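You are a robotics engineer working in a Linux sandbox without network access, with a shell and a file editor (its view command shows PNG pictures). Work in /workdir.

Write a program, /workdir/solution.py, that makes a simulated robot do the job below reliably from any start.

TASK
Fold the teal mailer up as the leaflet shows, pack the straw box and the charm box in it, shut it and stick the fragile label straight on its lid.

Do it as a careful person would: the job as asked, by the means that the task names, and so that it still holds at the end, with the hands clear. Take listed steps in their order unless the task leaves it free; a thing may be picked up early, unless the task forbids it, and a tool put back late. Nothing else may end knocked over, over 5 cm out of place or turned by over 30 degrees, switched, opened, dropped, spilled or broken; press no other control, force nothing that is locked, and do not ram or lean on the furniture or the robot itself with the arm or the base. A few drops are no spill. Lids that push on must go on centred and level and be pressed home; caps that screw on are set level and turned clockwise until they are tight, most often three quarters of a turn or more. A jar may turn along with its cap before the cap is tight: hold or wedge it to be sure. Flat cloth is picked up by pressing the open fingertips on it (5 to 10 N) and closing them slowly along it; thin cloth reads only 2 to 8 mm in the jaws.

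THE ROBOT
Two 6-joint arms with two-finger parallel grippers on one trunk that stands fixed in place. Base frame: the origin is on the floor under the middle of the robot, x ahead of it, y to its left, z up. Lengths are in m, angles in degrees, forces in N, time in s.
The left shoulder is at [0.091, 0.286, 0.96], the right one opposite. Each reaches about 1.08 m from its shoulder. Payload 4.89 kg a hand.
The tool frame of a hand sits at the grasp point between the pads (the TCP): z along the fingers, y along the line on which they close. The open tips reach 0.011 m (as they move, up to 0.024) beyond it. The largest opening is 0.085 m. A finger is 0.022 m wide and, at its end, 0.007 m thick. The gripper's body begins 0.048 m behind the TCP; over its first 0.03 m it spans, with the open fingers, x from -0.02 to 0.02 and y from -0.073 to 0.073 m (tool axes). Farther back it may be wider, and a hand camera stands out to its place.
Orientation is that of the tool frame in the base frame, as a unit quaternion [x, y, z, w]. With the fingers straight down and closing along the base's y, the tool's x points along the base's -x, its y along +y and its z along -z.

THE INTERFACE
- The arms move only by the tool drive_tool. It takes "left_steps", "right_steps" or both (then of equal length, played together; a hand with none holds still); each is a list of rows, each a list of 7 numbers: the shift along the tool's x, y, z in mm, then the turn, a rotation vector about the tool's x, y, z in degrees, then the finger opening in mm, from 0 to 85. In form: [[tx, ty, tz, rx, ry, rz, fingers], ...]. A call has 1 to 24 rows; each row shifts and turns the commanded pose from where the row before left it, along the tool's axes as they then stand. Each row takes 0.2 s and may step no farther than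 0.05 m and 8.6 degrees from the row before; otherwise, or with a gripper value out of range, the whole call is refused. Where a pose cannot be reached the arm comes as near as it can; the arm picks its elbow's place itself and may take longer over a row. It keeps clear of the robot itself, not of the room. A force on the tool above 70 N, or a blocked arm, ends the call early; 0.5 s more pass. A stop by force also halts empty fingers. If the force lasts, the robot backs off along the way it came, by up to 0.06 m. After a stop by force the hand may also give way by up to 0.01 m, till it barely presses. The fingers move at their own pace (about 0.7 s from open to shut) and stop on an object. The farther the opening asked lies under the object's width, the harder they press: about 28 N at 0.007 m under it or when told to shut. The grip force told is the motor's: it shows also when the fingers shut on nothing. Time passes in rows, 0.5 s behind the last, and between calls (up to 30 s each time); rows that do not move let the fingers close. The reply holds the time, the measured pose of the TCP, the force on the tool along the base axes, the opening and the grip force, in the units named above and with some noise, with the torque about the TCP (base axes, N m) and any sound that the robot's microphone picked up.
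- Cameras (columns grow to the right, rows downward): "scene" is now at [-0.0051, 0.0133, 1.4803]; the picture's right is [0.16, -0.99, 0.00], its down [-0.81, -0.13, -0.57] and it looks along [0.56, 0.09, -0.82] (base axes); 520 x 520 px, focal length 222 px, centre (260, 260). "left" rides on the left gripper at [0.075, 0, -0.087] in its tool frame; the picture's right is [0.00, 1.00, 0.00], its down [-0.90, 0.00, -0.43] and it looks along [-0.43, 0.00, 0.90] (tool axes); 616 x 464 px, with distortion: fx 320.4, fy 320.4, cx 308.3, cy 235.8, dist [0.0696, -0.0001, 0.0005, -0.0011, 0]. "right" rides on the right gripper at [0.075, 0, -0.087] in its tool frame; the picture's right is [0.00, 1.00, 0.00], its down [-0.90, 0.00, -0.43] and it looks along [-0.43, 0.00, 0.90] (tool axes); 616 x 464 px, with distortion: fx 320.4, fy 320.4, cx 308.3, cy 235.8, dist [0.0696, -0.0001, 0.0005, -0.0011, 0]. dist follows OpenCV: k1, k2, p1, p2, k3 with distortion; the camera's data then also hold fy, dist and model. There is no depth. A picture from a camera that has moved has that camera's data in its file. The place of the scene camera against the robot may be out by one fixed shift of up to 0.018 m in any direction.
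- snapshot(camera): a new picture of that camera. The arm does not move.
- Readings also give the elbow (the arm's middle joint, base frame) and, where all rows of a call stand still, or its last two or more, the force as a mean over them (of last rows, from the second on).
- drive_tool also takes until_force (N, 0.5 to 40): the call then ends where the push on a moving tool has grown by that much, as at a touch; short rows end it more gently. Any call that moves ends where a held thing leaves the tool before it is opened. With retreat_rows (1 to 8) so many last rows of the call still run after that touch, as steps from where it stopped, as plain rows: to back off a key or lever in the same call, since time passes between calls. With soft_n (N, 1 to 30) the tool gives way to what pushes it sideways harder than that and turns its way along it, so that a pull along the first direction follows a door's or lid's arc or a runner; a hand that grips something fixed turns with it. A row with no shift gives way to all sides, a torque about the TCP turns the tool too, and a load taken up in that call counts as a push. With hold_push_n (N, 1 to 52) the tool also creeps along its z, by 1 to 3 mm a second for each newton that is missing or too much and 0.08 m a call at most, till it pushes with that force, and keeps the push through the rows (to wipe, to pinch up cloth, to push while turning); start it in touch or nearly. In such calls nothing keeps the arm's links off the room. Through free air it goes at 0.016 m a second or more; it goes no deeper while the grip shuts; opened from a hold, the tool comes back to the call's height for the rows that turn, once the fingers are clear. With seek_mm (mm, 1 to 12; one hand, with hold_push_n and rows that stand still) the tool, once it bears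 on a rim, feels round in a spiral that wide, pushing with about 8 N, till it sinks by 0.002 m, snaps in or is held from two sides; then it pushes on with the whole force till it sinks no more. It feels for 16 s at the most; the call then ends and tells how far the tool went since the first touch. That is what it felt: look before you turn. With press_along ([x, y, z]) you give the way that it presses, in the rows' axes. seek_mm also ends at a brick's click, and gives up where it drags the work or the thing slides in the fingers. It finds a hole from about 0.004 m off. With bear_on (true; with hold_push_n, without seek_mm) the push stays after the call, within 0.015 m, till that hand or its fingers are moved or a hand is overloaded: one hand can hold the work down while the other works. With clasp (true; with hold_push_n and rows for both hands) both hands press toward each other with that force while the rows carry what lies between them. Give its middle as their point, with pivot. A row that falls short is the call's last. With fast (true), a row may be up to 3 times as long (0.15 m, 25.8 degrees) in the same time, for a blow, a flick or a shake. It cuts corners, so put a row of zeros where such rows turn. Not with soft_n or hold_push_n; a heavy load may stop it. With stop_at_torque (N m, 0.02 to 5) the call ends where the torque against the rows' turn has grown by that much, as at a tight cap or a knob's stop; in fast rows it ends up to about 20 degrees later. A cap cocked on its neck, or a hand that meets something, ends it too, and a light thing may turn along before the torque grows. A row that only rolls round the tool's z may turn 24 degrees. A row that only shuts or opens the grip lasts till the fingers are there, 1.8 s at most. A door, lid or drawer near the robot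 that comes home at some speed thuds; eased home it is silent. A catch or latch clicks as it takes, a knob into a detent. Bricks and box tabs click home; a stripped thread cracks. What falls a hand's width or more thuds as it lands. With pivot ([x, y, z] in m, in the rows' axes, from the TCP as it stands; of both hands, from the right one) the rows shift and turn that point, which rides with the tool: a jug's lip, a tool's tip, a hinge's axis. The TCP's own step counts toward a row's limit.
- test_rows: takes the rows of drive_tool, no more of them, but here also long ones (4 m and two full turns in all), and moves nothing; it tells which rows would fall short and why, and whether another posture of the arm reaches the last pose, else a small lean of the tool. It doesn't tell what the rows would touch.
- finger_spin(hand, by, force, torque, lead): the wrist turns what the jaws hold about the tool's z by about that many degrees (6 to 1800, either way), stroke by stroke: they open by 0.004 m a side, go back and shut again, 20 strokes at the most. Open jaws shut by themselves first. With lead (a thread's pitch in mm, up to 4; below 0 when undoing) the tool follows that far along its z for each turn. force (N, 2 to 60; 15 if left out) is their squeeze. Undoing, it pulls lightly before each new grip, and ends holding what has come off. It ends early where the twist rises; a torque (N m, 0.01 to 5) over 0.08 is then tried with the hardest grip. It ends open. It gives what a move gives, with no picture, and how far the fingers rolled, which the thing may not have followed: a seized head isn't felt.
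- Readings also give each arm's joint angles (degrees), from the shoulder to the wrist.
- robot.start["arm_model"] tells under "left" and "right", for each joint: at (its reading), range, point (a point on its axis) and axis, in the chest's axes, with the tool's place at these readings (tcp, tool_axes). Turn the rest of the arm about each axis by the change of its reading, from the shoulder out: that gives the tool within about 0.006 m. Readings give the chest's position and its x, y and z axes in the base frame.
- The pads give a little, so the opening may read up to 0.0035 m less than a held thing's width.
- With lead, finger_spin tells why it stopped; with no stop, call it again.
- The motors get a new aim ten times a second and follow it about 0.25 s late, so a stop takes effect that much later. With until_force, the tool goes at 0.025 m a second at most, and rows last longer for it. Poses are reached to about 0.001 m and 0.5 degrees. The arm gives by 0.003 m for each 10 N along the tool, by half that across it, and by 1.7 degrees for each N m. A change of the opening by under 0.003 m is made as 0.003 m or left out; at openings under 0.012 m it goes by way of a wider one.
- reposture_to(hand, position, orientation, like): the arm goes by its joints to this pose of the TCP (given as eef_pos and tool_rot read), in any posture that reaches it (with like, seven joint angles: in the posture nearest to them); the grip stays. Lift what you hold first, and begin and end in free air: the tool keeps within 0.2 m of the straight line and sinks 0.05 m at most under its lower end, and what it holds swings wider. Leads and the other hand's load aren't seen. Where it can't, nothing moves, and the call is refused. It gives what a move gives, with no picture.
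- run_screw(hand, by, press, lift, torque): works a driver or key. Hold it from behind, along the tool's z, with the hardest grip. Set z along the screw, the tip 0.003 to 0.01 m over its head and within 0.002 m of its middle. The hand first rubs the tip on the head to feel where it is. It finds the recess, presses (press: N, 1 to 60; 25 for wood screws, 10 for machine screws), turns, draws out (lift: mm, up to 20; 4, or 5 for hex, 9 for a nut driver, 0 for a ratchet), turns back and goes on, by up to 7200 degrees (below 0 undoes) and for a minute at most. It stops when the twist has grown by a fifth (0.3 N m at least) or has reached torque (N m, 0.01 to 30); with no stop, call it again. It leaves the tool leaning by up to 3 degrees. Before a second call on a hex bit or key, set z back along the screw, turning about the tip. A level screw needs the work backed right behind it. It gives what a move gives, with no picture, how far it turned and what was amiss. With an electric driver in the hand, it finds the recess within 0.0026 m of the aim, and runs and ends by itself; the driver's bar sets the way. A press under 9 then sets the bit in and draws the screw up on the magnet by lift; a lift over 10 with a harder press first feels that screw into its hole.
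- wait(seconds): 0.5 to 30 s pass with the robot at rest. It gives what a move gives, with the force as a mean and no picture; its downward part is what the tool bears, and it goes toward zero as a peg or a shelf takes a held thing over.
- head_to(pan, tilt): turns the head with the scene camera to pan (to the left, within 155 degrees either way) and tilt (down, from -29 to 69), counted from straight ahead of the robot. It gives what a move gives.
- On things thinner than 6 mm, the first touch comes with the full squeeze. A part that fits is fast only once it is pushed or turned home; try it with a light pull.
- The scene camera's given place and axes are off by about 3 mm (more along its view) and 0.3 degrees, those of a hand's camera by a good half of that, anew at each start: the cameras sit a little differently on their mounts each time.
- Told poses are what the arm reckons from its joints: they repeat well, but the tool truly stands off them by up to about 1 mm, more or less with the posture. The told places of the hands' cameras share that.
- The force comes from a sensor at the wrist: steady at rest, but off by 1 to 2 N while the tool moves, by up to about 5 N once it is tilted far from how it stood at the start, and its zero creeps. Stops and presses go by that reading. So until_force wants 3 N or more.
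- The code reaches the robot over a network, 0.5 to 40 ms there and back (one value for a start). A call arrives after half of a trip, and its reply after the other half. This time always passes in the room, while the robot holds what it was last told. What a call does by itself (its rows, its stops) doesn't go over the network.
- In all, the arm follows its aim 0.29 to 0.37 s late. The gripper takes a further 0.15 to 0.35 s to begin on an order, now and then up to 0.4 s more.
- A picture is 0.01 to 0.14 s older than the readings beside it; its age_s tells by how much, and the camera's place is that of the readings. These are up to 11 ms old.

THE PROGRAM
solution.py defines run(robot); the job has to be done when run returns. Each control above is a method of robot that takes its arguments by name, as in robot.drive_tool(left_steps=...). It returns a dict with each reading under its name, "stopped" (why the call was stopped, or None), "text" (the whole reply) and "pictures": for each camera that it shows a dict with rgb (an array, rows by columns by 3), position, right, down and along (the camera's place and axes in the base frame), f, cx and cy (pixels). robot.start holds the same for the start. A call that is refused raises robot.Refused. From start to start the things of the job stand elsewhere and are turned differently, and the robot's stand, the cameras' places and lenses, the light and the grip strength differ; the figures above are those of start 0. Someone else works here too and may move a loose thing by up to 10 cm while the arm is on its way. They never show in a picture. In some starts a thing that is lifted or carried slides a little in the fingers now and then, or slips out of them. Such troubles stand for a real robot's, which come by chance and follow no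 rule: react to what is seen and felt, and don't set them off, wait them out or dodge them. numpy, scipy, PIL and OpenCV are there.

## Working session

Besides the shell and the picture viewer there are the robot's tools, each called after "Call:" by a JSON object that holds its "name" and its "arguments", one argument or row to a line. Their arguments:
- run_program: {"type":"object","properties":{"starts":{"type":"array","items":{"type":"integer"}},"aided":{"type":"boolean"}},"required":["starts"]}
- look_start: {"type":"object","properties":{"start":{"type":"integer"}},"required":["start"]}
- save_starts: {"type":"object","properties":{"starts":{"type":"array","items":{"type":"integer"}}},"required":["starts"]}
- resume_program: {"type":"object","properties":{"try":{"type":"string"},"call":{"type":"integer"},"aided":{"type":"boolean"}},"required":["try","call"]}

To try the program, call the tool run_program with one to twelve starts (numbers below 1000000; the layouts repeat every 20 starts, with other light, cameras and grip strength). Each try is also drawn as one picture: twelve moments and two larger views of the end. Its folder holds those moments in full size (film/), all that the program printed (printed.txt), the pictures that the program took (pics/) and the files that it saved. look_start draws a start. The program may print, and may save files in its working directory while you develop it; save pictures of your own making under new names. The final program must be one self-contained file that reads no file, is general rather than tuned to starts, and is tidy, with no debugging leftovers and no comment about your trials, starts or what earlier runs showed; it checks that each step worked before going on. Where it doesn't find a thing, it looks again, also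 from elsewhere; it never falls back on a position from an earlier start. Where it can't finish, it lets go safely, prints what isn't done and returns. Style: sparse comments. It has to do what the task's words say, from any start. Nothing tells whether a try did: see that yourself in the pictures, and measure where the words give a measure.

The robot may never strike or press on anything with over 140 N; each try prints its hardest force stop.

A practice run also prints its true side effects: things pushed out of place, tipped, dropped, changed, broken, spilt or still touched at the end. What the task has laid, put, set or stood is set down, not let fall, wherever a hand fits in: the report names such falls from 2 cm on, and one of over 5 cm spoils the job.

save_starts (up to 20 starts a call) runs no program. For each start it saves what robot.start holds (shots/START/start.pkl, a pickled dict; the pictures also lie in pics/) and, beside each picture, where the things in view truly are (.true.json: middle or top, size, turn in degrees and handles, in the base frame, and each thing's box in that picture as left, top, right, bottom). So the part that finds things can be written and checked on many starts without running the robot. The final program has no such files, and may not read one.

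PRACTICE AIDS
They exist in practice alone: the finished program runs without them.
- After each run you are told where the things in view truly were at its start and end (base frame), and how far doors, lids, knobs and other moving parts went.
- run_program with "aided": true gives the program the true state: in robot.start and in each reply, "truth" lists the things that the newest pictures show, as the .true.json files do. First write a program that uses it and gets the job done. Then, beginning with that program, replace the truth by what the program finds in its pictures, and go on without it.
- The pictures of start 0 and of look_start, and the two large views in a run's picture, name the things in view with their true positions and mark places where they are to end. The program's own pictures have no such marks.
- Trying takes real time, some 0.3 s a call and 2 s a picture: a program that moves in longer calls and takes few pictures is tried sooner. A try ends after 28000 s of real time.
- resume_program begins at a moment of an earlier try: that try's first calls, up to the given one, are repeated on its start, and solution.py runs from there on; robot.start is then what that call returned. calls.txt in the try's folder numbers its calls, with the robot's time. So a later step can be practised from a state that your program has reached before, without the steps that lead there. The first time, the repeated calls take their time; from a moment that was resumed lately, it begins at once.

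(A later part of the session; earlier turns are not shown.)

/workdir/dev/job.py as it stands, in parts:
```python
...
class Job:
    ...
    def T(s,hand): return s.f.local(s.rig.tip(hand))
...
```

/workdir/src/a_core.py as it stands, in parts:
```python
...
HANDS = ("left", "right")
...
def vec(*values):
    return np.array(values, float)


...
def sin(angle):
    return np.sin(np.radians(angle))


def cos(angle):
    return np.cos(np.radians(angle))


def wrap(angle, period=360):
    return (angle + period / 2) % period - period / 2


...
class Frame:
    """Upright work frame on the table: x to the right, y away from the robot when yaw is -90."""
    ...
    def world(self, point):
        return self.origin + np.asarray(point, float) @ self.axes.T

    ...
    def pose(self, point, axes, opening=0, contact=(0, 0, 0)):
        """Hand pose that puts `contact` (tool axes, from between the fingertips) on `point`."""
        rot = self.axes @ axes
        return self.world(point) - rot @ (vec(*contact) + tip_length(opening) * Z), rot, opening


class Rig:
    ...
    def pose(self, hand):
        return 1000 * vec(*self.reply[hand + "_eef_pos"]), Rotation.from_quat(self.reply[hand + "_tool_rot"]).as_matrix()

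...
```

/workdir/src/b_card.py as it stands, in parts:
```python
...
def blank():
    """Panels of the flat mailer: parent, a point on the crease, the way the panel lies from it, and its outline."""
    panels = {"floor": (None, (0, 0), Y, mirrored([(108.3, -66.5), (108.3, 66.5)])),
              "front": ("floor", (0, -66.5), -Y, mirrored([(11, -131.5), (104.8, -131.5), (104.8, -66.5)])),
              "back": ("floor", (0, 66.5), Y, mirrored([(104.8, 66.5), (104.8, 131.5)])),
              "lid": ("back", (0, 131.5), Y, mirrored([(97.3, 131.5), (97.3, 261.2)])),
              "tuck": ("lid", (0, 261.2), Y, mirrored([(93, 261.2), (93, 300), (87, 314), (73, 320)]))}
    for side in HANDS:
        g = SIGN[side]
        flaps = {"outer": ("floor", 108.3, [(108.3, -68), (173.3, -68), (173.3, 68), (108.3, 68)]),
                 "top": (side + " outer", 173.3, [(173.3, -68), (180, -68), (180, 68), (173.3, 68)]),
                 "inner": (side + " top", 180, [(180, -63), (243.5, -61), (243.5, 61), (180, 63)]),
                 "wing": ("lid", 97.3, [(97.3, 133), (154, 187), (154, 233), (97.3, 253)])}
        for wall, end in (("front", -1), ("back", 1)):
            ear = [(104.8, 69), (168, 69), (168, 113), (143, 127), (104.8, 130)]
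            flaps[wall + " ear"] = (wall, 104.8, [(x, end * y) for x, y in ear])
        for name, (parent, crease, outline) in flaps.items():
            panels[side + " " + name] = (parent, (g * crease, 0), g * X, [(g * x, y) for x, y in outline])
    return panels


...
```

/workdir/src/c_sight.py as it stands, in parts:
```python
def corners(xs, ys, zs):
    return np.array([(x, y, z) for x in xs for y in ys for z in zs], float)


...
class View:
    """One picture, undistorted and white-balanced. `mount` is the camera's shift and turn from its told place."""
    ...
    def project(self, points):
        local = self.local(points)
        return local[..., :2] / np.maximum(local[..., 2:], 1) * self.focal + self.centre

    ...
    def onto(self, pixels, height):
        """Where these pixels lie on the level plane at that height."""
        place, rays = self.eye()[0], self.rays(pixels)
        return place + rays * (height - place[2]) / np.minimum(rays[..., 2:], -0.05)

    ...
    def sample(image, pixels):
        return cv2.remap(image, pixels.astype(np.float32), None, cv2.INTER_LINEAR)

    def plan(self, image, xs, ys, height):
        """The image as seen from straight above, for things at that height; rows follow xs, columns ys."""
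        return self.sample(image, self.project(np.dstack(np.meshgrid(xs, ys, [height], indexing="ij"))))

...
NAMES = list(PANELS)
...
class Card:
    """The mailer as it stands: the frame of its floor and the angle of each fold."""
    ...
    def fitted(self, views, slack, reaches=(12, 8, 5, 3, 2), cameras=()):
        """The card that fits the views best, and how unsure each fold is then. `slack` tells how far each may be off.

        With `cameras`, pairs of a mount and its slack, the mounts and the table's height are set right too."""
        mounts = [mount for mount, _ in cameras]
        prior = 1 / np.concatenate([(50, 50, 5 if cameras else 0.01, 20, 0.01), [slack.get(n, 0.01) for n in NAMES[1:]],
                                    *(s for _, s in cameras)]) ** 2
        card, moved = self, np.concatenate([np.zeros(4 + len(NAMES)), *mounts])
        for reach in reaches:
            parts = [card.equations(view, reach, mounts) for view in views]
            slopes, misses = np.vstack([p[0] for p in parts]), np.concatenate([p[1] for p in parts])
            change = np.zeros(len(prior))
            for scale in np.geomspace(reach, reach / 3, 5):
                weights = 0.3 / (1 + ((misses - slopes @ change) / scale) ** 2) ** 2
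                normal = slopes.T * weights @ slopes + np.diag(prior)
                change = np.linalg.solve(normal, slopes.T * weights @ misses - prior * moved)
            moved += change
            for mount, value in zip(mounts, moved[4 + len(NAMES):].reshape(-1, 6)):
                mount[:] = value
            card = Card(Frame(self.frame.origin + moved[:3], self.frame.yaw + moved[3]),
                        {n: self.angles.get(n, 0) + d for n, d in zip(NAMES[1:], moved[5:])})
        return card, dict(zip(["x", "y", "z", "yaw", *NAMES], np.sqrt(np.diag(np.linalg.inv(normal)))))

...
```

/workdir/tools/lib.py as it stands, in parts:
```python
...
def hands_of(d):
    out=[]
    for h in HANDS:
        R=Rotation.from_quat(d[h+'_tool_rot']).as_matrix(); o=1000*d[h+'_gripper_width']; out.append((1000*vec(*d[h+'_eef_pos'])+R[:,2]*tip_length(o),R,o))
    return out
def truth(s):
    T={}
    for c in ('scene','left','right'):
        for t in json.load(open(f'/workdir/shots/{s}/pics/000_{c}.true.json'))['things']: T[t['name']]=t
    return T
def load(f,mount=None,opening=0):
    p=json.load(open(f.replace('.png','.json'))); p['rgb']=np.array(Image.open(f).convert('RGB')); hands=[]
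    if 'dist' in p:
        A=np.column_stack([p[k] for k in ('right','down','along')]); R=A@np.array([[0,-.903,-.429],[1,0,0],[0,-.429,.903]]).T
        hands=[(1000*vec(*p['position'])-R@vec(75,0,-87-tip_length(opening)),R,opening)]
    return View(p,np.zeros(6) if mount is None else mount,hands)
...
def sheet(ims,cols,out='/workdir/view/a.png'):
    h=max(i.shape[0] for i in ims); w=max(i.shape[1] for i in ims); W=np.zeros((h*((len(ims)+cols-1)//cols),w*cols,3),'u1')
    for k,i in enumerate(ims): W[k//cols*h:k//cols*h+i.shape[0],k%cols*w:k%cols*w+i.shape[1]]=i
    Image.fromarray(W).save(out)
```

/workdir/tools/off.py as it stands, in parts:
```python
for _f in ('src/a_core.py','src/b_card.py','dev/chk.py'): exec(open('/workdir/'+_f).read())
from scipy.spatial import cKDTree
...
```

View /workdir/view/a.png

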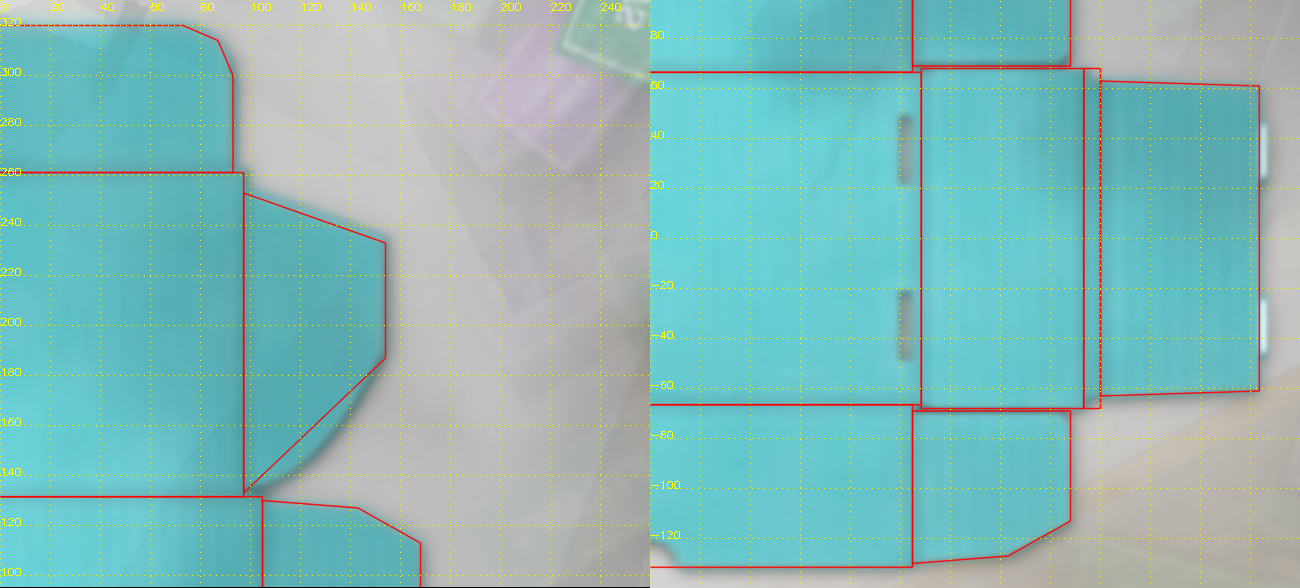

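```bash
cd /workdir; python3 - <<'E'
p='src/b_card.py'; s=open(p).read()
s=s.replace('"wing": ("lid", 97.3, [(97.3, 133), (154, 187), (154, 233), (97.3, 253)])}','"wing": ("lid", 97.3, [(97.3, 133), (112, 137), (126, 147), (141, 164), (154, 187), (154, 235),\n                                        (97.3, 255.5)])}')
open(p,'w').write(s)
E
for r in 025 027 028; do echo == $r; grep -v '>>' runs/${r}_*/printed.txt | cut -c1-210 | tail -42; done | head -120
```

```text
== 025
#2 down | l[-186   89    0] F[0.4 0.2 0.4] w0 r[185 -89   0] F[0.3 0.5 2.8] w0 | [615, 34, 741] -86 t0 
#4 slid | l[-178   82   -1] F[-1.4  0.2  1. ] w0 r[177 -81   0] F[0.4 1.3 2.7] w0 | [529, 31, 742] -87 t0 
err [10.2  1.   0. ] 2.666082490324513
#11 wedge | l[25 98  7] F[-1.4  0.3 23.1] w36 r[  30 -133  -19] F[-1.4 -2.6  3.5] w0 | [529, 31, 742] -87 t0 
#12 20 | l[25 98  7] F[-1.6  0.4 22.9] w36 r[  29 -123   49] F[ 0.5 -3.4  1.9] w0 | [532, 31, 762] -87 t18 bw=18 fw=5 low=1 row=2
#13 62 | l[25 98  7] F[-1.6  0.7 23.6] w36 r[ 30 -34 159] F[-0.8 -1.9  1.9] w0 | [562, 32, 799] -88 t60 bw=60 fw=5 low=2 row=2
   near 17 left (0, 'link30', 'lid', 0, 24)
#17 free | l[ 25  98 169] F[-0.1  0.9  0.2] w40 r[  59 -169  149] F[-0.2 -0.6  0.4] w0 | [534, 31, 771] -88 t26 bw=26 fw=1 low=1 row=1
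#21 hold | l[-179  200  161] F[0.6 1.6 0.3] w0 r[ 75 -45  10] F[ 0.1 -1.7 25.2] w20 | [527, 31, 741] -87 t0 bw=25 fw=1
   near 22 left (1, 'link80', 'left wing', 26, 32)
#22 under | l[-82 295  28] F[-3.6  3.1  1. ] w0 r[ 75 -45  10] F[-0.4 -1.9 25.7] w20 | [527, 31, 741] -88 t0 bw=19 fw=1 l=-2
#24 fold | l[-75 -67 167] F[-1.   1.6  1.4] w0 r[ 75 -45  10] F[ 0.2 -0.7 25.5] w20 | [528, 31, 741] -88 t0 bw=126 fw=1 l=8 tf=2
#26 free | l[-250  -40  170] F[0.1 0.5 0.7] w0 r[ 75 -45 140] F[-1.3  2.1  5. ] w25 | [528, 31, 741] -88 t0 bw=67 fw=1 l=1
   near 29 left (4, 'link88', 'lid', 3, 4)
   near 30 left (4, 'link88', 'lid', 0, 2)
   near 32 right (5, 'link24', 'front', 3, 4)
#32 wedge | l[11 29  7] F[-1.8  3.2 26.2] w0 r[  28 -133  -18] F[-0.3 -1.6  3.1] w0 | [528, 30, 741] -88 t0 bw=66 fw=1 l=1
#33 30 | l[11 29  7] F[-2.1  2.9 26.6] w0 r[  28 -128   13] F[ 0.5 -4.5 -0.4] w0 | [528, 30, 741] -88 t0 bw=66 fw=28 l=1
#34 fold | l[11 29  7] F[-1.7  3.2 27. ] w0 r[ 61 -47  36] F[-2.6 -4.3  4.1] w0 | [528, 30, 741] -88 t0 bw=66 fw=128 l=1
#35 fold | l[10 30  7] F[-1.   7.7 24.7] w0 r[ 61 -32  22] F[  0.9 -15.7  16.2] w0 | [529, 30, 741] -88 t0 bw=66 fw=150 lfe=-37 l=1 rfe=-37
#36 dwelt | l[10 30  7] F[-0.9  7.2 24.7] w0 r[ 61 -31  19] F[-0.8 -9.2  9.1] w0 | [529, 30, 741] -87 t0 bw=66 fw=155 lfe=-58 l=1 rfe=-58
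#39 free | l[10 30  7] F[-2.2  6.7 25.4] w0 r[  39 -102  147] F[-0.6  0.2  1.8] w0 | [529, 30, 741] -87 t0 bw=66 fw=91 lfe=-30 l=1 rfe=-30
   near 40 left (5, 'link88', 'back', 0, 20)
#45 behind | l[  0 215 190] F[-0.1  1.2  1.2] w0 r[204   2   2] F[ 2.1 -3.1 28.4] w73 | [528, 31, 742] -87 t0 fw=91 rfe=-30 tf=1
#46 130 | l[  0 -71 180] F[-0.2  1.4  2.1] w0 r[204   1   2] F[ 1.9 -4.  28. ] w73 | [528, 31, 742] -87 t0 fw=91 l=8 rfe=-30 riw=1 rlw=-12 row=-1 tf=3
   near 47 left (1, 'cam', 'tuck', 31, 33)
#48 slid | l[ 0 41 49] F[-0.1  0.7  4. ] w0 r[204   2   2] F[ 1.1 -2.2 27.2] w73 | [529, 31, 742] -88 t0 bw=129 fw=91 rfe=-30 rlw=-5
   near 49 left (0, 'body72', 'lid', 7, 9)
#49 peak | l[ 0 25 36] F[-1.6 10.2 30.8] w0 r[204   1   2] F[ 1.6 -2.9 27.2] w73 | [525, 31, 741] -87 t0 bw=145 fw=90 lbe=-14 rbe=-14 rfe=-30
#51 dwelt | l[ 0 19 27] F[ 1.1 -0.3 12.6] w0 r[204   1   2] F[ 1.3 -2.9 27.1] w73 | [525, 31, 741] -87 t0 bw=155 fw=90 lbe=-55 l=-4 rbe=-55 rfe=-30
#52 free | l[  1 139 294] F[0.7 0.5 0.9] w0 r[204   2   2] F[ 1.8 -2.6 27.3] w73 | [525, 31, 742] -87 t0 bw=128 fw=90 l=1 rbe=-26 rfe=-30 rlw=1 tf=1
#54 end | l[-13 151 294] F[0.3 0.3 1.1] w0 r[200  28 133] F[-0.1  0.4 -0.3] w76 | [516, 28, 741] -92 t0 bw=92 l=1 rbe=-25 rfe=-30 tf=1
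== 027
#4 pinched | l[-46 -68  37] F[-1.4  0.8  1. ] w3 r[250 -40 170] F[ 0.3  0.6 -0.3] w0 | [516, 27, 742] -92 t0 bw=90 fw=88 lbe=-26 lfe=-30 l=1 rfe=-30
#5 pressed | l[-46 -67  37] F[-1.7 -0.6  8.1] w3 r[250 -40 170] F[-0.1  0.6 -0.6] w0 | [516, 27, 742] -92 t0 bw=90 fw=88 lbe=-26 lfe=-30 l=1 rfe=-30
#6 beside | l[-46 -68  37] F[-0.3 -1.1  9.8] w3 r[ 126 -112   30] F[-0.   0.3  1.4] w0 | [516, 27, 742] -92 t0 bw=90 fw=88 lfe=-30 l=1 rfe=-30
#7 ear 20 | l[-46 -67  37] F[-3.7 -1.2 12.3] w3 r[153 -71  31] F[-0.6 -0.8  0.9] w0 | [517, 28, 742] -92 t0 bw=90 fw=88 lfe=-30 l=1 rbe=-25 rfe=10
#9 ear peak | l[-46 -68  37] F[-1.5 -1.   9.8] w3 r[ 62 -37  31] F[ 0.2  1.2 -0.3] w0 | [516, 27, 742] -92 t0 bw=90 fw=88 lfe=-30 l=1 rbe=-25 rfe=160
#11 ear free | l[-46 -68  37] F[-2.5 -0.3  8.9] w3 r[ 95   1 132] F[ 0.2  0.4 -0.6] w0 | [516, 27, 742] -92 t0 bw=90 fw=88 lfe=-30 l=1 rbe=-25 rfe=93 tf=1
   near 12 right (4, 'plug', 'tuck', 0, 52)
#12 beside | l[-46 -67  37] F[2.5 0.7 7.3] w3 r[122 125  18] F[-0.2  2.9  2.4] w0 | [517, 28, 742] -92 t0 bw=89 fw=88 lfe=-30 l=1 rbe=-25
#13 ear 20 | l[-46 -67  37] F[-1.2 -0.9  7.9] w3 r[159  72  17] F[-0.9  3.5  2.8] w0 | [517, 27, 742] -92 t0 bw=89 fw=88 lfe=-30 rbe=9 rfe=93
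#15 ear peak | l[-46 -67  36] F[-2.3  0.8  6.7] w3 r[57 44 16] F[-0.8 -0.   2.3] w0 | [518, 28, 742] -92 t0 bw=81 fw=88 lfe=-30 l=-1 rbe=164 rfe=93 rlw=8 rwt=1
#17 ear free | l[-46 -67  37] F[-1.6  0.   7.3] w3 r[ 87  -2 125] F[-0.4  0.7  1.8] w0 | [517, 28, 742] -92 t0 bw=81 fw=88 lfe=-30 l=-1 rbe=96 rfe=93 rlw=8 tf=1
#24 pinched | l[-251  -41  170] F[0.9 0.8 0.6] w0 r[ 46 -67  37] F[-1.3  2.5  2.1] w3 | [517, 27, 742] -92 t0 bw=81 fw=88 lfe=-30 l=-1 rbe=96 rfe=93 riw=1 rlw=8 rwt=1
#25 pressed | l[-251  -41  170] F[1.  0.8 0.7] w0 r[ 46 -67  37] F[0.4 2.  7.3] w3 | [517, 27, 742] -92 t0 bw=81 fw=88 lfe=-30 l=-1 rbe=96 rfe=93 riw=1 rlw=8 rwt=1
#26 beside | l[-126 -112   31] F[0.5 0.1 0.4] w0 r[ 46 -68  37] F[0.5 1.4 8.4] w3 | [518, 27, 742] -92 t0 bw=80 fw=88 lfe=-30 rbe=96 rfe=93 riw=1 rwt=1
#27 ear 20 | l[-154  -71   31] F[ 0.3 -0.5  1. ] w0 r[ 46 -67  37] F[-2.   1.8 10.4] w3 | [518, 26, 742] -93 t0 bw=80 fw=88 lbe=-25 lfe=10 rbe=96 rfe=93 rwt=1
#29 ear peak | l[-63 -38  31] F[0.5 0.9 0.7] w0 r[ 46 -68  36] F[0.8 0.8 9. ] w3 | [517, 27, 742] -92 t0 bw=79 fw=88 lbe=-25 lfe=159 rbe=96 rfe=93 rwt=1
#31 ear free | l[-96   2 132] F[0.2 0.4 0.8] w0 r[ 46 -68  36] F[0.2 1.8 7.8] w3 | [517, 27, 742] -92 t0 bw=79 fw=88 lbe=-25 lfe=93 l=-1 rbe=96 rfe=93 rwt=1 tf=1
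#32 beside | l[-123  125   17] F[0.1 0.7 0. ] w0 r[ 46 -68  36] F[-1.   2.3  5.9] w3 | [517, 27, 742] -92 t0 bw=79 fw=88 lbe=-25 rbe=96 rfe=93 rwt=1
#33 ear 20 | l[-159   71   17] F[-0.6  1.7 -0.1] w0 r[ 46 -68  36] F[-1.4  1.1 10.6] w3 | [517, 27, 742] -92 t0 fw=88 lbe=10 lfe=93 llw=1 rbe=96 rfe=93 rwt=1
#35 ear peak | l[-57  44  15] F[-0.5 -0.6  0.5] w0 r[ 46 -68  36] F[-0.   2.7  8.4] w3 | [517, 26, 742] -93 t0 bw=82 fw=88 lbe=165 lfe=93 llw=1 l=-1 rbe=96 rfe=93
#37 ear free | l[-87  -2 125] F[0.6 0.1 0.7] w0 r[ 46 -68  35] F[-2.   1.9  8. ] w3 | [517, 26, 742] -92 t0 bw=81 fw=88 lbe=96 lfe=93 llw=1 l=-1 rbe=95 rfe=93 rwt=1
#39 ears | l[-251  -40  170] F[ 0.3 -0.5  0.8] w0 r[ 45 -67  35] F[-2.3  1.6  8.4] w3 | [517, 26, 742] -93 t0 bw=80 fw=88 lbe=96 lfe=93 l=-1 rbe=95 rfe=93 riw=1 rlw=8 rwt=1
#43 loaded dz -0.9 got 3.5 over 3.6 | l[-253  -52   -1] F[-5.7 -0.2  1.4] w0 r[ 46 -67  35] F[2.8 2.2 4.6] w3 | [518, 25, 742] -93 t0 bw=80 fw=88 lfe=93 rbe=95 rfe=93 riw=1 rwt=1
#45 pry 38 | l[-224  -52   79] F[0.3 0.8 0.3] w0 r[ 45 -67  35] F[-1.3  2.   4.2] w3 | [517, 26, 742] -93 t0 bw=80 fw=88 lbe=96 lfe=93 rbe=95 rfe=93 rwt=1
Traceback (most recent call last):
  File "solution.py", line 505, in run
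    side_lift(j,'left'); j.look()
    ~~~~~~~~~^^^^^^^^^^
  File "solution.py", line 471, in side_lift
    s.pry(hand,cr,-53,9,angle=38,back=18)
    ~~~~~^^^^^^^^^^^^^^^^^^^^^^^^^^^^^^^^
  File "solution.py", line 369, in pry
    if np.linalg.norm(s.F(hand)-zero)<3: raise Failed('pry slipped')
                                         ^^^^^^^^^^^^^^^^^^^^^^^^^^^
<run_path>.Failed: pry slipped
== 028
#0 start | l[-251  -41  170] F[ 0.5 -0.4  0.4] w0 r[ 45 -68  35] F[-0.9  1.8  6.9] w3 | [517, 26, 742] -93 t0 bw=80 fw=88 lbe=96 lfe=93 l=-1 rbe=95 rfe=93 riw=1 rlw=8 rwt=1
#3 got 8.8 over 4.0 | l[-255  -52   -1] F[-8.4  0.6  2.1] w0 r[ 47 -68  35] F[7.2 0.3 7.6] w3 | [517, 24, 741] -92 t0 bw=80 fw=88 lfe=93 rbe=95 rfe=93 riw=1 rwt=1
#4 got 12.2 over 5.2 | l[-254  -52   -1] F[-11.8   0.1   2.1] w0 r[ 48 -68  35] F[9.  1.  6.8] w3 | [517, 23, 742] -93 t0 bw=80 fw=88 lfe=93 rbe=95 rfe=93 riw=1 rwt=1
#5 pry 16 | l[-250  -52   16] F[-7.6  0.5  1.2] w0 r[ 48 -67  35] F[7.2 1.4 8.2] w3 | [518, 23, 741] -93 t0 bw=80 fw=88 lbe=96 lfe=93 liw=4 low=2 lwt=5 rbe=95 rfe=93 rwt=1
#8 pry 55 | l[-226  -52   51] F[-7.2  0.1  7.9] w0 r[ 48 -67  35] F[7.7 1.5 8.2] w3 | [518, 23, 742] -93 t0 bw=80 fw=88 lbe=96 lfe=93 liw=44 lwt=10 rbe=95 rfe=93 rwt=1
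#9 let go | l[-260  -52   35] F[0.7 0.1 1.3] w0 r[ 45 -68  35] F[ 1.1  0.1 10.5] w3 | [517, 26, 742] -92 t0 bw=80 fw=88 lfe=93 liw=21 lwt=1 rbe=95 rfe=93 riw=1 rwt=1
#10 pried | l[-258  -53   99] F[0.1 0.7 0.9] w0 r[ 45 -68  35] F[-0.3  2.   5.3] w3 | [517, 26, 742] -92 t0 bw=80 fw=88 lfe=93 liw=21 lwt=1 rbe=95 rfe=93 riw=1 rwt=1
#11 under | l[-235   -5   10] F[-1.3  0.6 -0.2] w0 r[ 45 -67  35] F[-1.6  1.8  5.4] w3 | [517, 26, 741] -93 t0 bw=80 fw=88 lbe=96 lfe=93 liw=23 low=2 lwt=2 rbe=95 rfe=93 rwt=1
#12 outer 45 | l[-168   -5   98] F[-2.6  0.5  0.1] w0 r[ 45 -67  35] F[0.2 2.7 3.1] w3 | [517, 26, 742] -93 t0 fw=88 lbe=96 lfe=93 liw=35 llw=1 low=44 lwt=8 rbe=95 rfe=93 rwt=1
#14 outer up | l[-79  -4 107] F[-1.4  1.4  1. ] w0 r[ 45 -68  35] F[-0.9  2.7  3. ] w3 | [517, 26, 742] -93 t0 fw=88 lbe=96 liw=35 llw=1 low=89 lwt=8 l=-1 rbe=95 rfe=93 rwt=1
#15 opened | l[-103   -4   80] F[-2.2  0.1  0.6] w74 r[ 45 -68  35] F[-0.3  2.4  2.2] w3 | [517, 26, 742] -93 t0 bw=80 fw=88 lbe=96 liw=21 llw=1 low=69 rbe=95 rfe=93 rwt=1
#17 top 90 | l[-92  -2  46] F[-20.1   3.8   8.1] w78 r[ 50 -68  35] F[15.4 -1.6  7.1] w3 | [516, 20, 742] -94 t0 bw=80 fw=88 lfe=93 liw=66 llw=1 low=50 lwt=6 rbe=95 rfe=93 rwt=1
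#18 top 120 | l[-92  -2  39] F[-7.5  2.4  7.1] w76 r[ 48 -68  35] F[9.  0.1 5.2] w3 | [517, 22, 742] -93 t0 bw=80 fw=88 lfe=93 liw=66 llw=1 low=59 lwt=8 rbe=95 rfe=93 rwt=1
#20 top 150 | l[-96  -4  33] F[-1.7  0.4  2. ] w74 r[ 45 -68  35] F[ 2.2 -0.4  7.5] w3 | [517, 26, 742] -93 t0 bw=80 fw=88 lfe=93 liw=78 llw=1 low=66 lwt=2 rbe=95 rfe=93 rwt=1
#21 top 180 | l[-105   -4   30] F[1.5 0.5 0.9] w72 r[ 44 -67  35] F[-2.5  1.7  5.5] w3 | [518, 28, 743] -92 t1 bw=80 fw=88 lfe=93 liw=81 llw=1 low=68 lwt=9 rbe=95 rfe=93 row=1 rwt=1
#24 squeezed | l[-105   -4   30] F[1.3 0.5 0.9] w72 r[ 44 -67  35] F[-2.3  1.8  5.8] w3 | [518, 28, 744] -92 t1 bw=80 fw=88 lfe=93 liw=81 llw=1 low=68 lwt=9 rbe=95 rfe=93 row=1 rwt=1
#25 let go | l[-105   -5   31] F[1.2 0.8 0.6] w72 r[ 44 -67  35] F[-1.9  1.8  5.6] w3 | [518, 28, 744] -92 t1 bw=80 fw=88 lfe=93 liw=81 llw=1 low=68 lwt=9 rbe=95 rfe=93 row=1 rwt=1
   near 26 left (0, 'link30', 'left inner', 2, 14)
   STOP 26 stopped in row 3 (left hand): the held thing left the tool; the commanded pose is now the measured one
#27 !! not done | l[-105   -5  123] F[0.4 0.4 1.4] w36 r[ 45 -66  38] F[-0.4  1.6  2. ] w3 | [518, 29, 749] -92 t4 bw=79 fw=87 lfe=93 liw=46 low=63 lwt=1 l=-1 rbe=95 rfe=93 row=4 rwt=1
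Traceback (most recent call last):
  File "solution.py", line 521, in run
    side_roll(j,'left')
    ~~~~~~~~~^^^^^^^^^^
  File "solution.py", line 514, in side_roll
    s.go({hand:(over(180)[0]+100*Z,tool(),35)}); s.say('done',hand+' scene')
    ~~~~^^^^^^^^^^^^^^^^^^^^^^^^^^^^^^^^^^^^^^^
  File "solution.py", line 321, in go
    s.say('!! not done','scene'); raise Failed()
                                  ^^^^^^^^^^^^^^
<run_path>.Failed
```

```bash
cd /workdir; for r in 036 038; do echo == $r; grep -v '>>' runs/${r}_*/printed.txt | grep '^#' | sed 's/ F\[/[/g; s/\[51[0-9], [0-9]*, 74[0-9]\]//' | cut -c1-190 | tail -26; done
```

```text
== 036
#0 start | l[-104   -4  106][ 0.2 -0.2  0.3] w35 r[ 45 -66  34][ 0.3  2.2 12.4] w3 |  -92 t0 bw=85 fw=90 lbe=90 lfe=90 liw=109 low=90 lwt=69 rbe=95 rfe=93
#1 over | l[-106   30   24][0.5 0.5 0.1] w25 r[ 45 -66  34][-1.2  1.  13.4] w3 |  -92 t0 bw=85 fw=90 lbe=90 lfe=90 liw=109 low=90 lwt=69 rbe=95 rfe=93
#2 10.2 | l[-105   30   24][ 2.1 -0.   0.1] w10 r[ 45 -66  34][-0.2  1.3 13.8] w3 |  -92 t0 bw=85 fw=90 lbe=90 lfe=90 liw=109 low=90 lwt=69 rbe=95 rfe=93
#3 z 18 grip 2.2 | l[-105   30   19][0.3 0.  3.9] w11 r[ 45 -66  34][-0.1  2.  12.3] w3 |  -92 t0 bw=85 fw=90 lbe=90 lfe=90 liw=109 low=90 lwt=69 rbe=95 rfe=93
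#4 z 15 grip 2.3 | l[-105   30   17][ 0.2 -0.3  3.3] w11 r[ 45 -66  34][ 1.   1.1 14.2] w3 |  -92 t0 bw=85 fw=90 lbe=90 lfe=90 liw=109 low=90 lwt=69 rbe=95 rfe=93
#5 z 12 grip 1.4 | l[-105   30   15][-0.1  0.2  6.6] w11 r[ 45 -66  34][ 0.8  1.7 12.5] w3 |  -92 t0 bw=85 fw=90 lbe=90 lfe=90 liw=109 low=90 lwt=69 rbe=95 rfe=93
#6 z 9 grip 2.4 | l[-105   30   14][-1.  -0.2 12.5] w11 r[ 45 -66  34][ 0.7  2.  12.7] w3 |  -92 t0 bw=85 fw=90 lbe=90 lfe=90 liw=109 low=90 lwt=69 rbe=95 rfe=93
#7 z 6 grip 2.3 | l[-105   29   14][-0.6 -1.1 19.7] w11 r[ 45 -66  34][-1.9  2.6 11.3] w3 |  -92 t0 bw=85 fw=90 lbe=90 lfe=90 liw=109 low=90 lwt=69 rbe=95 rfe=93
#8 z 3 grip 1.5 | l[-105   29   13][-0.9 -0.7 25.2] w11 r[ 45 -66  34][-1.8  2.8 11.4] w3 |  -92 t0 bw=85 fw=90 lbe=90 lfe=90 liw=109 low=90 lwt=70 rbe=95 rfe=93
#9 z 0 grip 2.1 | l[-105   29   13][-0.8 -3.6 33.5] w11 r[ 45 -66  34][-1.9  3.1 11.2] w3 |  -92 t0 bw=85 fw=90 lbe=90 lfe=90 liw=109 low=90 lwt=70 rbe=95 rfe=93
#10 squeezed | l[-106   29   13][-2.  -3.3 33.2] w9 r[ 45 -66  33][-2.7  3.6 10.1] w3 |  -92 t0 bw=85 fw=90 lbe=90 lfe=90 liw=106 low=90 lwt=74 rbe=95 rfe=93
#11 eased | l[-106   29   13][0.7 0.4 2.5] w10 r[ 45 -66  34][-0.9  2.  11.6] w3 |  -92 t0 bw=85 fw=90 lbe=90 lfe=90 liw=100 low=90 lwt=80 rbe=95 rfe=93
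#12 open | l[-106   29   13][0.1 1.1 2.9] w20 r[ 45 -66  34][-0.8  2.  11.4] w3 |  -92 t0 bw=88 fw=90 lbe=90 lfe=90 liw=99 low=90 lwt=80 rbe=95 rfe=93
#13 up | l[-105   30  101][ 0.  -0.4  0.3] w26 r[ 45 -66  33][-0.5  2.2 12.1] w3 |  -92 t0 bw=88 fw=90 lbe=90 lfe=90 liw=99 low=90 lwt=80 rbe=95 rfe=93
== 038
#0 start | l[-105    0   37][-0.9  0.2  7.9] w10 r[257  -3 100][-0.6  0.7 -1. ] w0 |  -92 t0 bw=88 fw=90 lbe=90 lfe=90 liw=100 llw=3 low=90 lwt=80 riw=22 rlw=8
#1 under | l[-105    0   37][ 0.  -0.3 10.4] w10 r[234  -5   9][-0.2  3.6  3.1] w0 |  -92 t0 bw=88 fw=90 lbe=90 lfe=90 liw=100 llw=3 low=90 lwt=80 riw=23 row=1
#2 outer up | l[-105    1   37][-0.9 -0.7 12.2] w10 r[88 -4 97][-0.4  4.   5.2] w0 |  -92 t0 lbe=90 lfe=90 liw=100 llw=3 low=90 lwt=80 rbe=95 rfe=93 riw=38 rlw=8 row=87
#4 opened | l[-105    0   37][-1.6  0.1 12.1] w10 r[110  -4  75][-0.7  2.6  6.5] w31 |  -92 t0 fw=90 lfe=90 liw=100 llw=3 low=90 lwt=80 rfe=93 riw=36 rlw=8 row=89 rwt=9
#5 (50, 40, 14) | l[-106    0   37][-1.3  1.5 10.1] w10 r[99 -4 64][-1.8  4.1  9.3] w29 |  -92 t0 fw=90 lfe=90 liw=100 llw=3 low=90 lwt=80 rfe=93 riw=49 rlw=8 row=90 rwt=33
#6 (90, 40, 14) | l[-106    0   37][-0.5  1.7  9.7] w10 r[100  -4  56][-0.5  1.4  6.2] w22 |  -92 t0 fw=90 lfe=90 liw=100 llw=3 low=90 lwt=80 rfe=93 riw=50 rlw=8 row=89 rwt=73
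#7 (72, 50, 46) | l[-105    0   37][-0.1  1.7  7.2] w10 r[85 -4 32][-0.2  2.4  4.1] w55 |  -92 t0 fw=90 lfe=90 liw=100 llw=3 low=90 lwt=80 rfe=93 riw=45 rlw=8 row=90 rwt=74
#9 (72, 86, 46) | l[-106    0   37][-0.1 -1.   1.4] w10 r[96 -5 24][0.3 2.  3.3] w26 |  -92 t0 fw=90 lfe=90 liw=100 llw=3 low=90 lwt=80 rfe=93 riw=58 rlw=8 row=90 rwt=99
#10 upright | l[-105    0   37][ 0.7 -0.1  0.5] w10 r[98 -5 24][-0.4  0.6  0.3] w29 |  -92 t0 fw=90 lfe=90 liw=100 llw=3 low=90 lwt=80 rfe=92 riw=58 rlw=8 row=90 rwt=98
#11 13 | l[-103    0   37][ 5.8 -0.1  0.8] w10 r[104  -5  26][-5.7 -0.   1.2] w17 |  -92 t0 fw=90 lfe=90 liw=100 llw=3 low=90 lwt=81 rfe=92 riw=96 rlw=8 row=90 rwt=74
#13 squeezed | l[-105    0   37][-0.3  0.2  0.5] w10 r[105  -5  26][0.7 0.9 2.7] w9 |  -92 t0 fw=90 lfe=90 liw=100 llw=3 low=90 lwt=80 rfe=90 riw=111 rlw=8 row=90 rwt=70
#15 leant | l[-105    0   37][0.8 0.3 1.2] w10 r[106  30  24][-0.8  0.1  3.2] w13 |  -92 t0 bw=88 lfe=90 liw=100 llw=3 low=90 lwt=80 rfe=90 riw=102 rlw=8 row=90 rwt=77
#16 palm | l[-105    0   37][0.2 1.2 1.2] w10 r[104  29  11][-1.  -3.1 31.7] w13 |  -92 t0 bw=89 lfe=90 liw=100 llw=3 low=90 lwt=80 rfe=90 riw=88 rlw=8 row=90 rwt=92
#17 squeezed | l[-105    0   37][-0.1  2.3  0.6] w10 r[105  29  12][ 2.1 -4.5 29.8] w9 |  -92 t0 bw=89 lfe=90 liw=100 llw=3 low=90 lwt=80 rfe=90 riw=87 rlw=8 row=90 rwt=93
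#18 eased | l[-105    0   37][0.7 0.9 1.4] w10 r[105  29  12][-1.3 -1.   6.5] w10 |  -92 t0 bw=89 lfe=90 liw=100 llw=3 low=90 lwt=80 rfe=90 riw=88 rlw=8 row=90 rwt=92
#19 seated | l[-105    0   37][1.2 0.5 1.5] w10 r[105  30  20][-1.5  0.3  2.9] w16 |  -92 t0 bw=89 lfe=90 liw=100 llw=3 low=90 lwt=80 rfe=90 riw=88 rlw=8 row=90 rwt=91
#20 end | l[-105    0   37][1.2 0.5 1.5] w10 r[105  30  20][-1.5  0.3  2.9] w16 |  -92 t0 bw=89 lfe=90 liw=100 llw=3 low=90 lwt=80 rfe=90 riw=88 rlw=8 row=90 rwt=91
```

```bash
cd /workdir; grep -v '>>' runs/039_*/printed.txt | sed 's/ F\[/[/g' | cut -c1-130 | tail -32; echo; grep -v '>>' runs/040_*/printed.txt | sed 's/ F\[/[/g' | cut -c1-130 | head -14; ls runs/039_*/ runs/039_*/pics | tail -22
```

```text
   near 2 right (-1, 'link66', 'right inner', 1, 33)
#3 free | l[-250  -41  170][0.1 0.2 1. ] w0 r[251 -39 170][-0.5  0.3 -0.5] w0 | [519, 24, 741] -92 t0 lfe=90 liw=99 llw=3 low=90 l
#4 at straw box | l[-374   42    8][0.2 0.5 1.6] w71 r[251 -39 170][-0.2 -0.3 -0.3] w0 | [519, 24, 741] -92 t0 llw=3 low=90 lwt=80
#5 gripped 33.1 | l[-374   42    8][ 0.6 -0.2  1. ] w45 r[251 -39 170][-0.4 -0.1 -0.4] w0 | [519, 24, 741] -92 t0 llw=3 low=90 lwt
#7 over True | l[ -8 -10  85][-0.1  0.4  0. ] w45 r[250 -39 170][ 0.1  0.2 -0.2] w0 | [519, 24, 741] -92 t0 bw=89 fw=90 liw=99 llw
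#8 down | l[-8 -7 11][ 0.2 -0.4  3.1] w45 r[250 -39 170][-0.2  0.3  0. ] w0 | [519, 24, 741] -92 t0 bw=89 fw=90 liw=99 low=90 lwt=
#9 released | l[-8 -7 11][ 1.  -0.2  1.6] w52 r[250 -39 170][0.1 0.3 0. ] w0 | [518, 24, 741] -92 t0 bw=89 fw=90 liw=99 low=90 lwt
   near 10 left (3, 'link54', 'front', 0, 16)
#11 up | l[-18 -36 110][ 0.4 -0.3  0.3] w52 r[250 -39 170][-0.1  0.3 -0.1] w0 | [518, 24, 741] -92 t0 bw=89 fw=90 lfe=90 liw=99 ll
[-8.7 -7.7  0. ] 0.3385227252716021
   near 13 left (5, 'link60', 'front', 11, 12)
   near 14 left (5, 'link60', 'front', 0, 7)
#16 nudged | l[ -8 -21 101][0.4 0.3 1.4] w45 r[250 -38 170][-0.2  0.7 -0.3] w0 | [522, 24, 741] -92 t0 bw=89 fw=90 lfe=90 liw=99 l
[-8. 30.  0.] 0.19258257004550217
#17 at charm box | l[-367  147    9][1.  0.  0.6] w85 r[250 -43 170][-0.2 -0.  -0.6] w0 | [522, 24, 741] -92 t0 llw=3 rbe=90 rfe=9
#18 gripped 0.1 | l[-368  147    7][0.2 0.3 1. ] w62 r[250 -43 170][-0.4  0.2 -0.7] w0 | [522, 24, 741] -92 t0 llw=3 rbe=90 rfe=90
#20 over True | l[  1 -26  83][ 0.7 -0.8  1.4] w62 r[250 -43 170][-0.3  0.1 -0.2] w0 | [522, 24, 741] -92 t0 bw=89 fw=90 lfe=90 li
#21 down | l[  0 -22   8][0.9 0.5 1.3] w62 r[250 -43 170][-0.6 -0.  -0.4] w0 | [522, 24, 741] -92 t0 bw=89 fw=90 lfe=90 liw=99 low
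#22 released | l[  0 -22  13][0.5 0.3 0.9] w77 r[250 -43 170][-0.3  0.1 -0.4] w0 | [522, 24, 741] -92 t0 bw=89 fw=90 lfe=90 liw=99
#24 up | l[-10 -53 110][-0.   0.4  1. ] w77 r[250 -43 170][-0.5 -0.1 -0.8] w0 | [522, 24, 741] -92 t0 bw=89 fw=90 lfe=90 liw=99 lo
[-385.8   55.     0. ] -2.963873388653923
#26 packed | l[-250  -41  171][ 0.  -0.8  0.9] w0 r[250 -43 170][-0.6  0.2 -0.6] w0 | [522, 24, 741] -92 t0 lfe=90 liw=99 llw=3 lo

#1 start | l[-250  -41  171][ 0.2 -0.8  1.2] w0 r[250 -43 170][-0.5 -0.  -0.8] w0 | [522, 24, 741] -92 t0 lfe=90 liw=99 llw=3 low=
#2 at charm box | l[-386   55    7][0.6 0.2 1. ] w85 r[250 -43 170][-0.3  0.1 -0.7] w0 | [522, 24, 741] -92 t0 llw=3 low=90 rfe=90
#3 gripped 25.6 | l[-386   55    7][ 0.  -0.7  0.9] w69 r[250 -43 170][-0.4 -0.  -0.5] w0 | [522, 24, 741] -92 t0 llw=3 low=90 rfe
#5 over True | l[  0 -24  84][ 0.1 -0.6  0.9] w69 r[251 -43 170][-0.3  0.3 -0.3] w0 | [522, 24, 741] -92 t0 bw=89 fw=90 lfe=90 liw
#6 down | l[  0 -21  10][ 1.8 -0.2  1.9] w69 r[250 -43 170][-0.3  0.2 -0.2] w0 | [522, 24, 741] -92 t0 bw=89 fw=90 lfe=90 liw=99 l
#7 released | l[  0 -21  11][1.  0.5 0.5] w77 r[250 -43 170][-0.6 -0.  -0.3] w0 | [522, 24, 741] -92 t0 bw=89 fw=90 lfe=90 liw=99 
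#9 up | l[-10 -51 109][0.8 0.8 0.9] w77 r[250 -43 170][-0.1  0.6 -0.2] w0 | [522, 24, 741] -92 t0 bw=89 fw=90 liw=99 low=90 lwt=80
[  0.1 -22.    0. ] -0.9022955989727279
#11 packed | l[-250  -40  170][ 0.5 -0.2  0.1] w0 r[250 -43 170][-0.1  0.3 -0.1] w0 | [522, 24, 741] -92 t0 liw=99 llw=3 low=90 lw
#13 round tuck | l[-40  69 221][-0.2  0.8  0.5] w50 r[250 -43 170][-0.1  0.4 -0.4] w0 | [522, 24, 741] -92 t0 bw=89 liw=99 llw=3 l
#14 pinched | l[-38  69 218][-0.1  0.9  0.4] w3 r[250 -43 170][-0.2  0.4 -0.7] w0 | [522, 24, 741] -92 t0 bw=89 liw=99 llw=3 lwt=8
#15 pressed | l[-39  69 218][-0.2  0.3  2.4] w3 r[250 -43 170][-0.1  0.4 -0.5] w0 | [522, 25, 741] -92 t0 bw=89 liw=99 llw=3 lwt=8
#16 behind | l[-39  69 218][0.6 0.8 3.8] w3 r[137  95 139][-0.4  2.6  1.8] w0 | [523, 25, 741] -92 t0 bw=90 llw=3 lwt=80 rfe=90 ri
#17 wing 40 | l[-39  68 218][-0.8 -1.3  4.6] w3 r[140  49 139][-0.1  5.2  2.3] w0 | [520, 27, 741] -94 t0 bw=90 liw=99 llw=3 lwt=8
film.png
pics
printed.txt
solution.py

runs/039_start10/pics:
232_scene.json
232_scene.png
235_scene.json
235_scene.png
239_left.json
239_left.png
243_left.json
243_left.png
249_left.json
249_left.png
253_left.json
253_left.png
257_left.json
257_left.png
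259_scene.json
259_scene.png
```

```bash
cd /workdir; df -h . | tail -1; python3 - <<'E'
p='src/c_sight.py'; s=open(p).read()
s=s.replace('''        """The card that fits the views best, and how unsure each fold is then. `slack` tells how far each may be off.

        With `cameras`, pairs of a mount and its slack, the mounts and the table's height are set right too."""
        mounts = [mount for mount, _ in cameras]
        prior = 1 / np.concatenate([(50, 50, 5 if cameras else 0.01, 20, 0.01), [slack.get(n, 0.01) for n in NAMES[1:]],
                                    *(s for _, s in cameras)]) ** 2
''','''        """The card that fits the views best, and how unsure it is. `slack` tells how far each value may be off.

        With `cameras`, pairs of a mount and its slack, these mounts are set right too."""
        mounts, values = [mount for mount, _ in cameras], ["x", "y", "z", "yaw", *NAMES]
        slack = {"x": 20, "y": 20, "yaw": 10, **slack}
        prior = 1 / np.concatenate([[slack.get(n, 0.01) for n in values], *(s for _, s in cameras)]) ** 2
''').replace('dict(zip(["x", "y", "z", "yaw", *NAMES], np.sqrt','dict(zip(values, np.sqrt')
s+='''

def is_green(hue, saturation):
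    return (np.abs(hue - 140) < 22) & (saturation > 0.2)


def is_purple(hue, saturation):
    return (np.abs(hue - 278) < 25) & (saturation > 0.22)


def is_label(hue, saturation):
    return (np.abs(wrap(hue - 28)) < 42) & (saturation > 0.66) | (np.abs(hue - 56) < 10) & (saturation > 0.4)


THINGS = {"straw box": (is_green, (150, 45, 18)), "charm box": (is_purple, (70, 50, 20)), "label": (is_label, (90, 90, 0))}
FEEDER_TOP = 75
FEEDER = corners((-60, 60), (-21, 97), (0,))


def block(size):
    return corners((-size[0] / 2, size[0] / 2), (-size[1] / 2, size[1] / 2), (0, size[2]))


def locate(view, name, foot):
    """The frame of a thing that lies flat with its foot at that height, or None if the view does not show it whole."""
    colour, size = THINGS[name]
    mask = (colour(view.hsv[..., 0], view.hsv[..., 1]) & (view.hsv[..., 2] > 0.13)).astype(np.uint8)
    mask = cv2.morphologyEx(mask, cv2.MORPH_OPEN, np.ones((2, 2)))
    patches, _ = ndimage.label(cv2.dilate(mask, np.ones((5, 5))))
    ways = np.array([(cos(a), sin(a)) for a in range(0, 360, 6)])
    best = 1, None
    for index in np.flatnonzero(np.bincount(patches[mask > 0]) > 40):
        pixels = np.argwhere((patches == index) & (mask > 0))[:, ::-1] - 0.5
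        points = view.onto(pixels, foot + size[2])
        centre, (across, along), angle = cv2.minAreaRect(points[:, :2].astype(np.float32))
        if not 0.6 < max(across, along) / size[0] < 1.6 or view.sample(view.clear, pixels[None, :30000]).mean() < 0.8:
            continue
        extents = (pixels @ ways.T).max(0) + 0.4

        def misses(pose):
            return (view.project(Frame((*pose[:2], foot), pose[2]).world(block(size))) @ ways.T).max(0) - extents

        fit = least_squares(misses, (*centre, angle + 90 * (along > across)), loss="soft_l1")
        frame = Frame((*fit.x[:2], foot), wrap(fit.x[2] + 90, 90 if size[0] == size[1] else 180) - 90)
        outline = cv2.convexHull(view.project(frame.world(block(size))).astype(np.float32))
        area = cv2.contourArea(outline)
        error = np.abs(fit.fun).mean() / (1.2 + np.sqrt(area) / 50)
        if error < best[0] and len(pixels) > 0.4 * area:
            best = error, frame
    return best[1]


def table_edge(view, frame):
    """How far ahead of the robot the table begins: the first long, straight step in brightness before the mailer."""
    xs, ys = frame.origin[0] - np.arange(0.0, 400), frame.origin[1] + np.arange(-450, 451, 10)
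    height = frame.origin[2]
    light = np.log(view.plan(view.rgb.sum(2), xs, ys, height) + 30)
    bare = view.plan(view.clear * (1 - cv2.dilate(view.teal, np.ones((5, 5)))), xs, ys, height) > 0.99
    slopes = np.ma.array(ndimage.gaussian_filter1d(light, 2, 0, order=1), mask=~bare)
    strength = np.abs(np.ma.median(slopes, 1).filled(0)) * (bare.sum(1) > 12)
    peaks = np.flatnonzero((strength == ndimage.maximum_filter1d(strength, 11)) & (strength > 0.25 * strength.max()))
    return xs[peaks[0]]
'''
open(p,'w').write(s)
E
cat > /tmp/t3.py <<'E'
exec(open('/workdir/tools/lib.py').read())
ims=[]
for s in range(20):
    d=pickle.load(open(f'shots/{s}/start.pkl','rb')); T=truth(s); m=T['teal mailer']
    M={c:np.zeros(6) for c in d['pictures']}; V={c:View(p,M[c],hands_of(d)) for c,p in d['pictures'].items()}
    c=Card(Frame((1000*m['centre'][0],1000*m['centre'][1],740),m['yaw']),{})
    c,sd=c.fitted(list(V.values()),{},(8,5,3,2,2),[(M['scene'],[10,10,10,.3,.3,.3]),(M['left'],[1.2]*3+[.15]*3),(M['right'],[1.2]*3+[.15]*3)])
    out=[]
    for n,tn,ft in (('straw box','straw box',740),('charm box','charm box',740),('label','fragile label',815)):
        for cn,v in V.items():
            f=locate(v,n,ft)
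            if f: out.append('%s/%s %.0f %.0f %.0f'%(n[0],cn[0],*(f.origin[:2]-1000*vec(*T[tn]['centre'][:2])),f.yaw-T[tn]['yaw']))
        out.append('|')
    e=table_edge(V['scene'],c.frame)
    print(s,round(e),[round(table_edge(V[h],c.frame)) for h in HANDS],' '.join(out))
    im=V['scene'].plan(V['scene'].rgb,np.arange(e+60,e-60,-1.),np.arange(500,-500,-3.),740).clip(0,255).astype('u1'); im[60,::4]=(255,0,0); ims.append(im)
sheet(ims,4)
E
python3 /tmp/t3.py
```

```text
/dev/vda        252G  1.8G   80G   3% /
0 568 [574, 571] s/s 3 4 -3 s/l 3 2 0 | c/s 1 3 -13 c/l 2 2 -1 | l/s -12 -7 7 l/r 0 1 -2 |
1 419 [554, 421] s/s -0 -2 -1 s/l 2 2 0 | c/s 0 -4 -15 | l/s -5 -4 -4 l/r -0 -0 -1 |
2 570 [572, 573] s/s 4 2 -4 s/l 2 3 -0 | c/s -0 -0 -31 c/l 3 2 -1 | l/s -12 -4 -10 |
3 416 [490, 419] s/s -2 -0 -2 s/l -1 0 -0 | c/s -3 1 -6 c/l -1 0 0 | |
4 467 [611, 472] s/s -1 -3 -0 s/l 1 -2 0 | c/s -1 -3 0 c/l 1 -1 -1 | l/s -13 -3 -3 |
5 518 [521, 523] s/s -3 -1 -2 s/l 0 1 -0 | c/s -3 -2 -6 c/l 1 1 -1 | |Traceback (most recent call last):
  File "/tmp/t3.py", line 15, in <module>
    print(s,round(e),[round(table_edge(V[h],c.frame)) for h in HANDS],' '.join(out))
                            ~~~~~~~~~~^^^^^^^^^^^^^^
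  File "<string>", line 522, in table_edge
IndexError: index 0 is out of bounds for axis 0 with size 0
```

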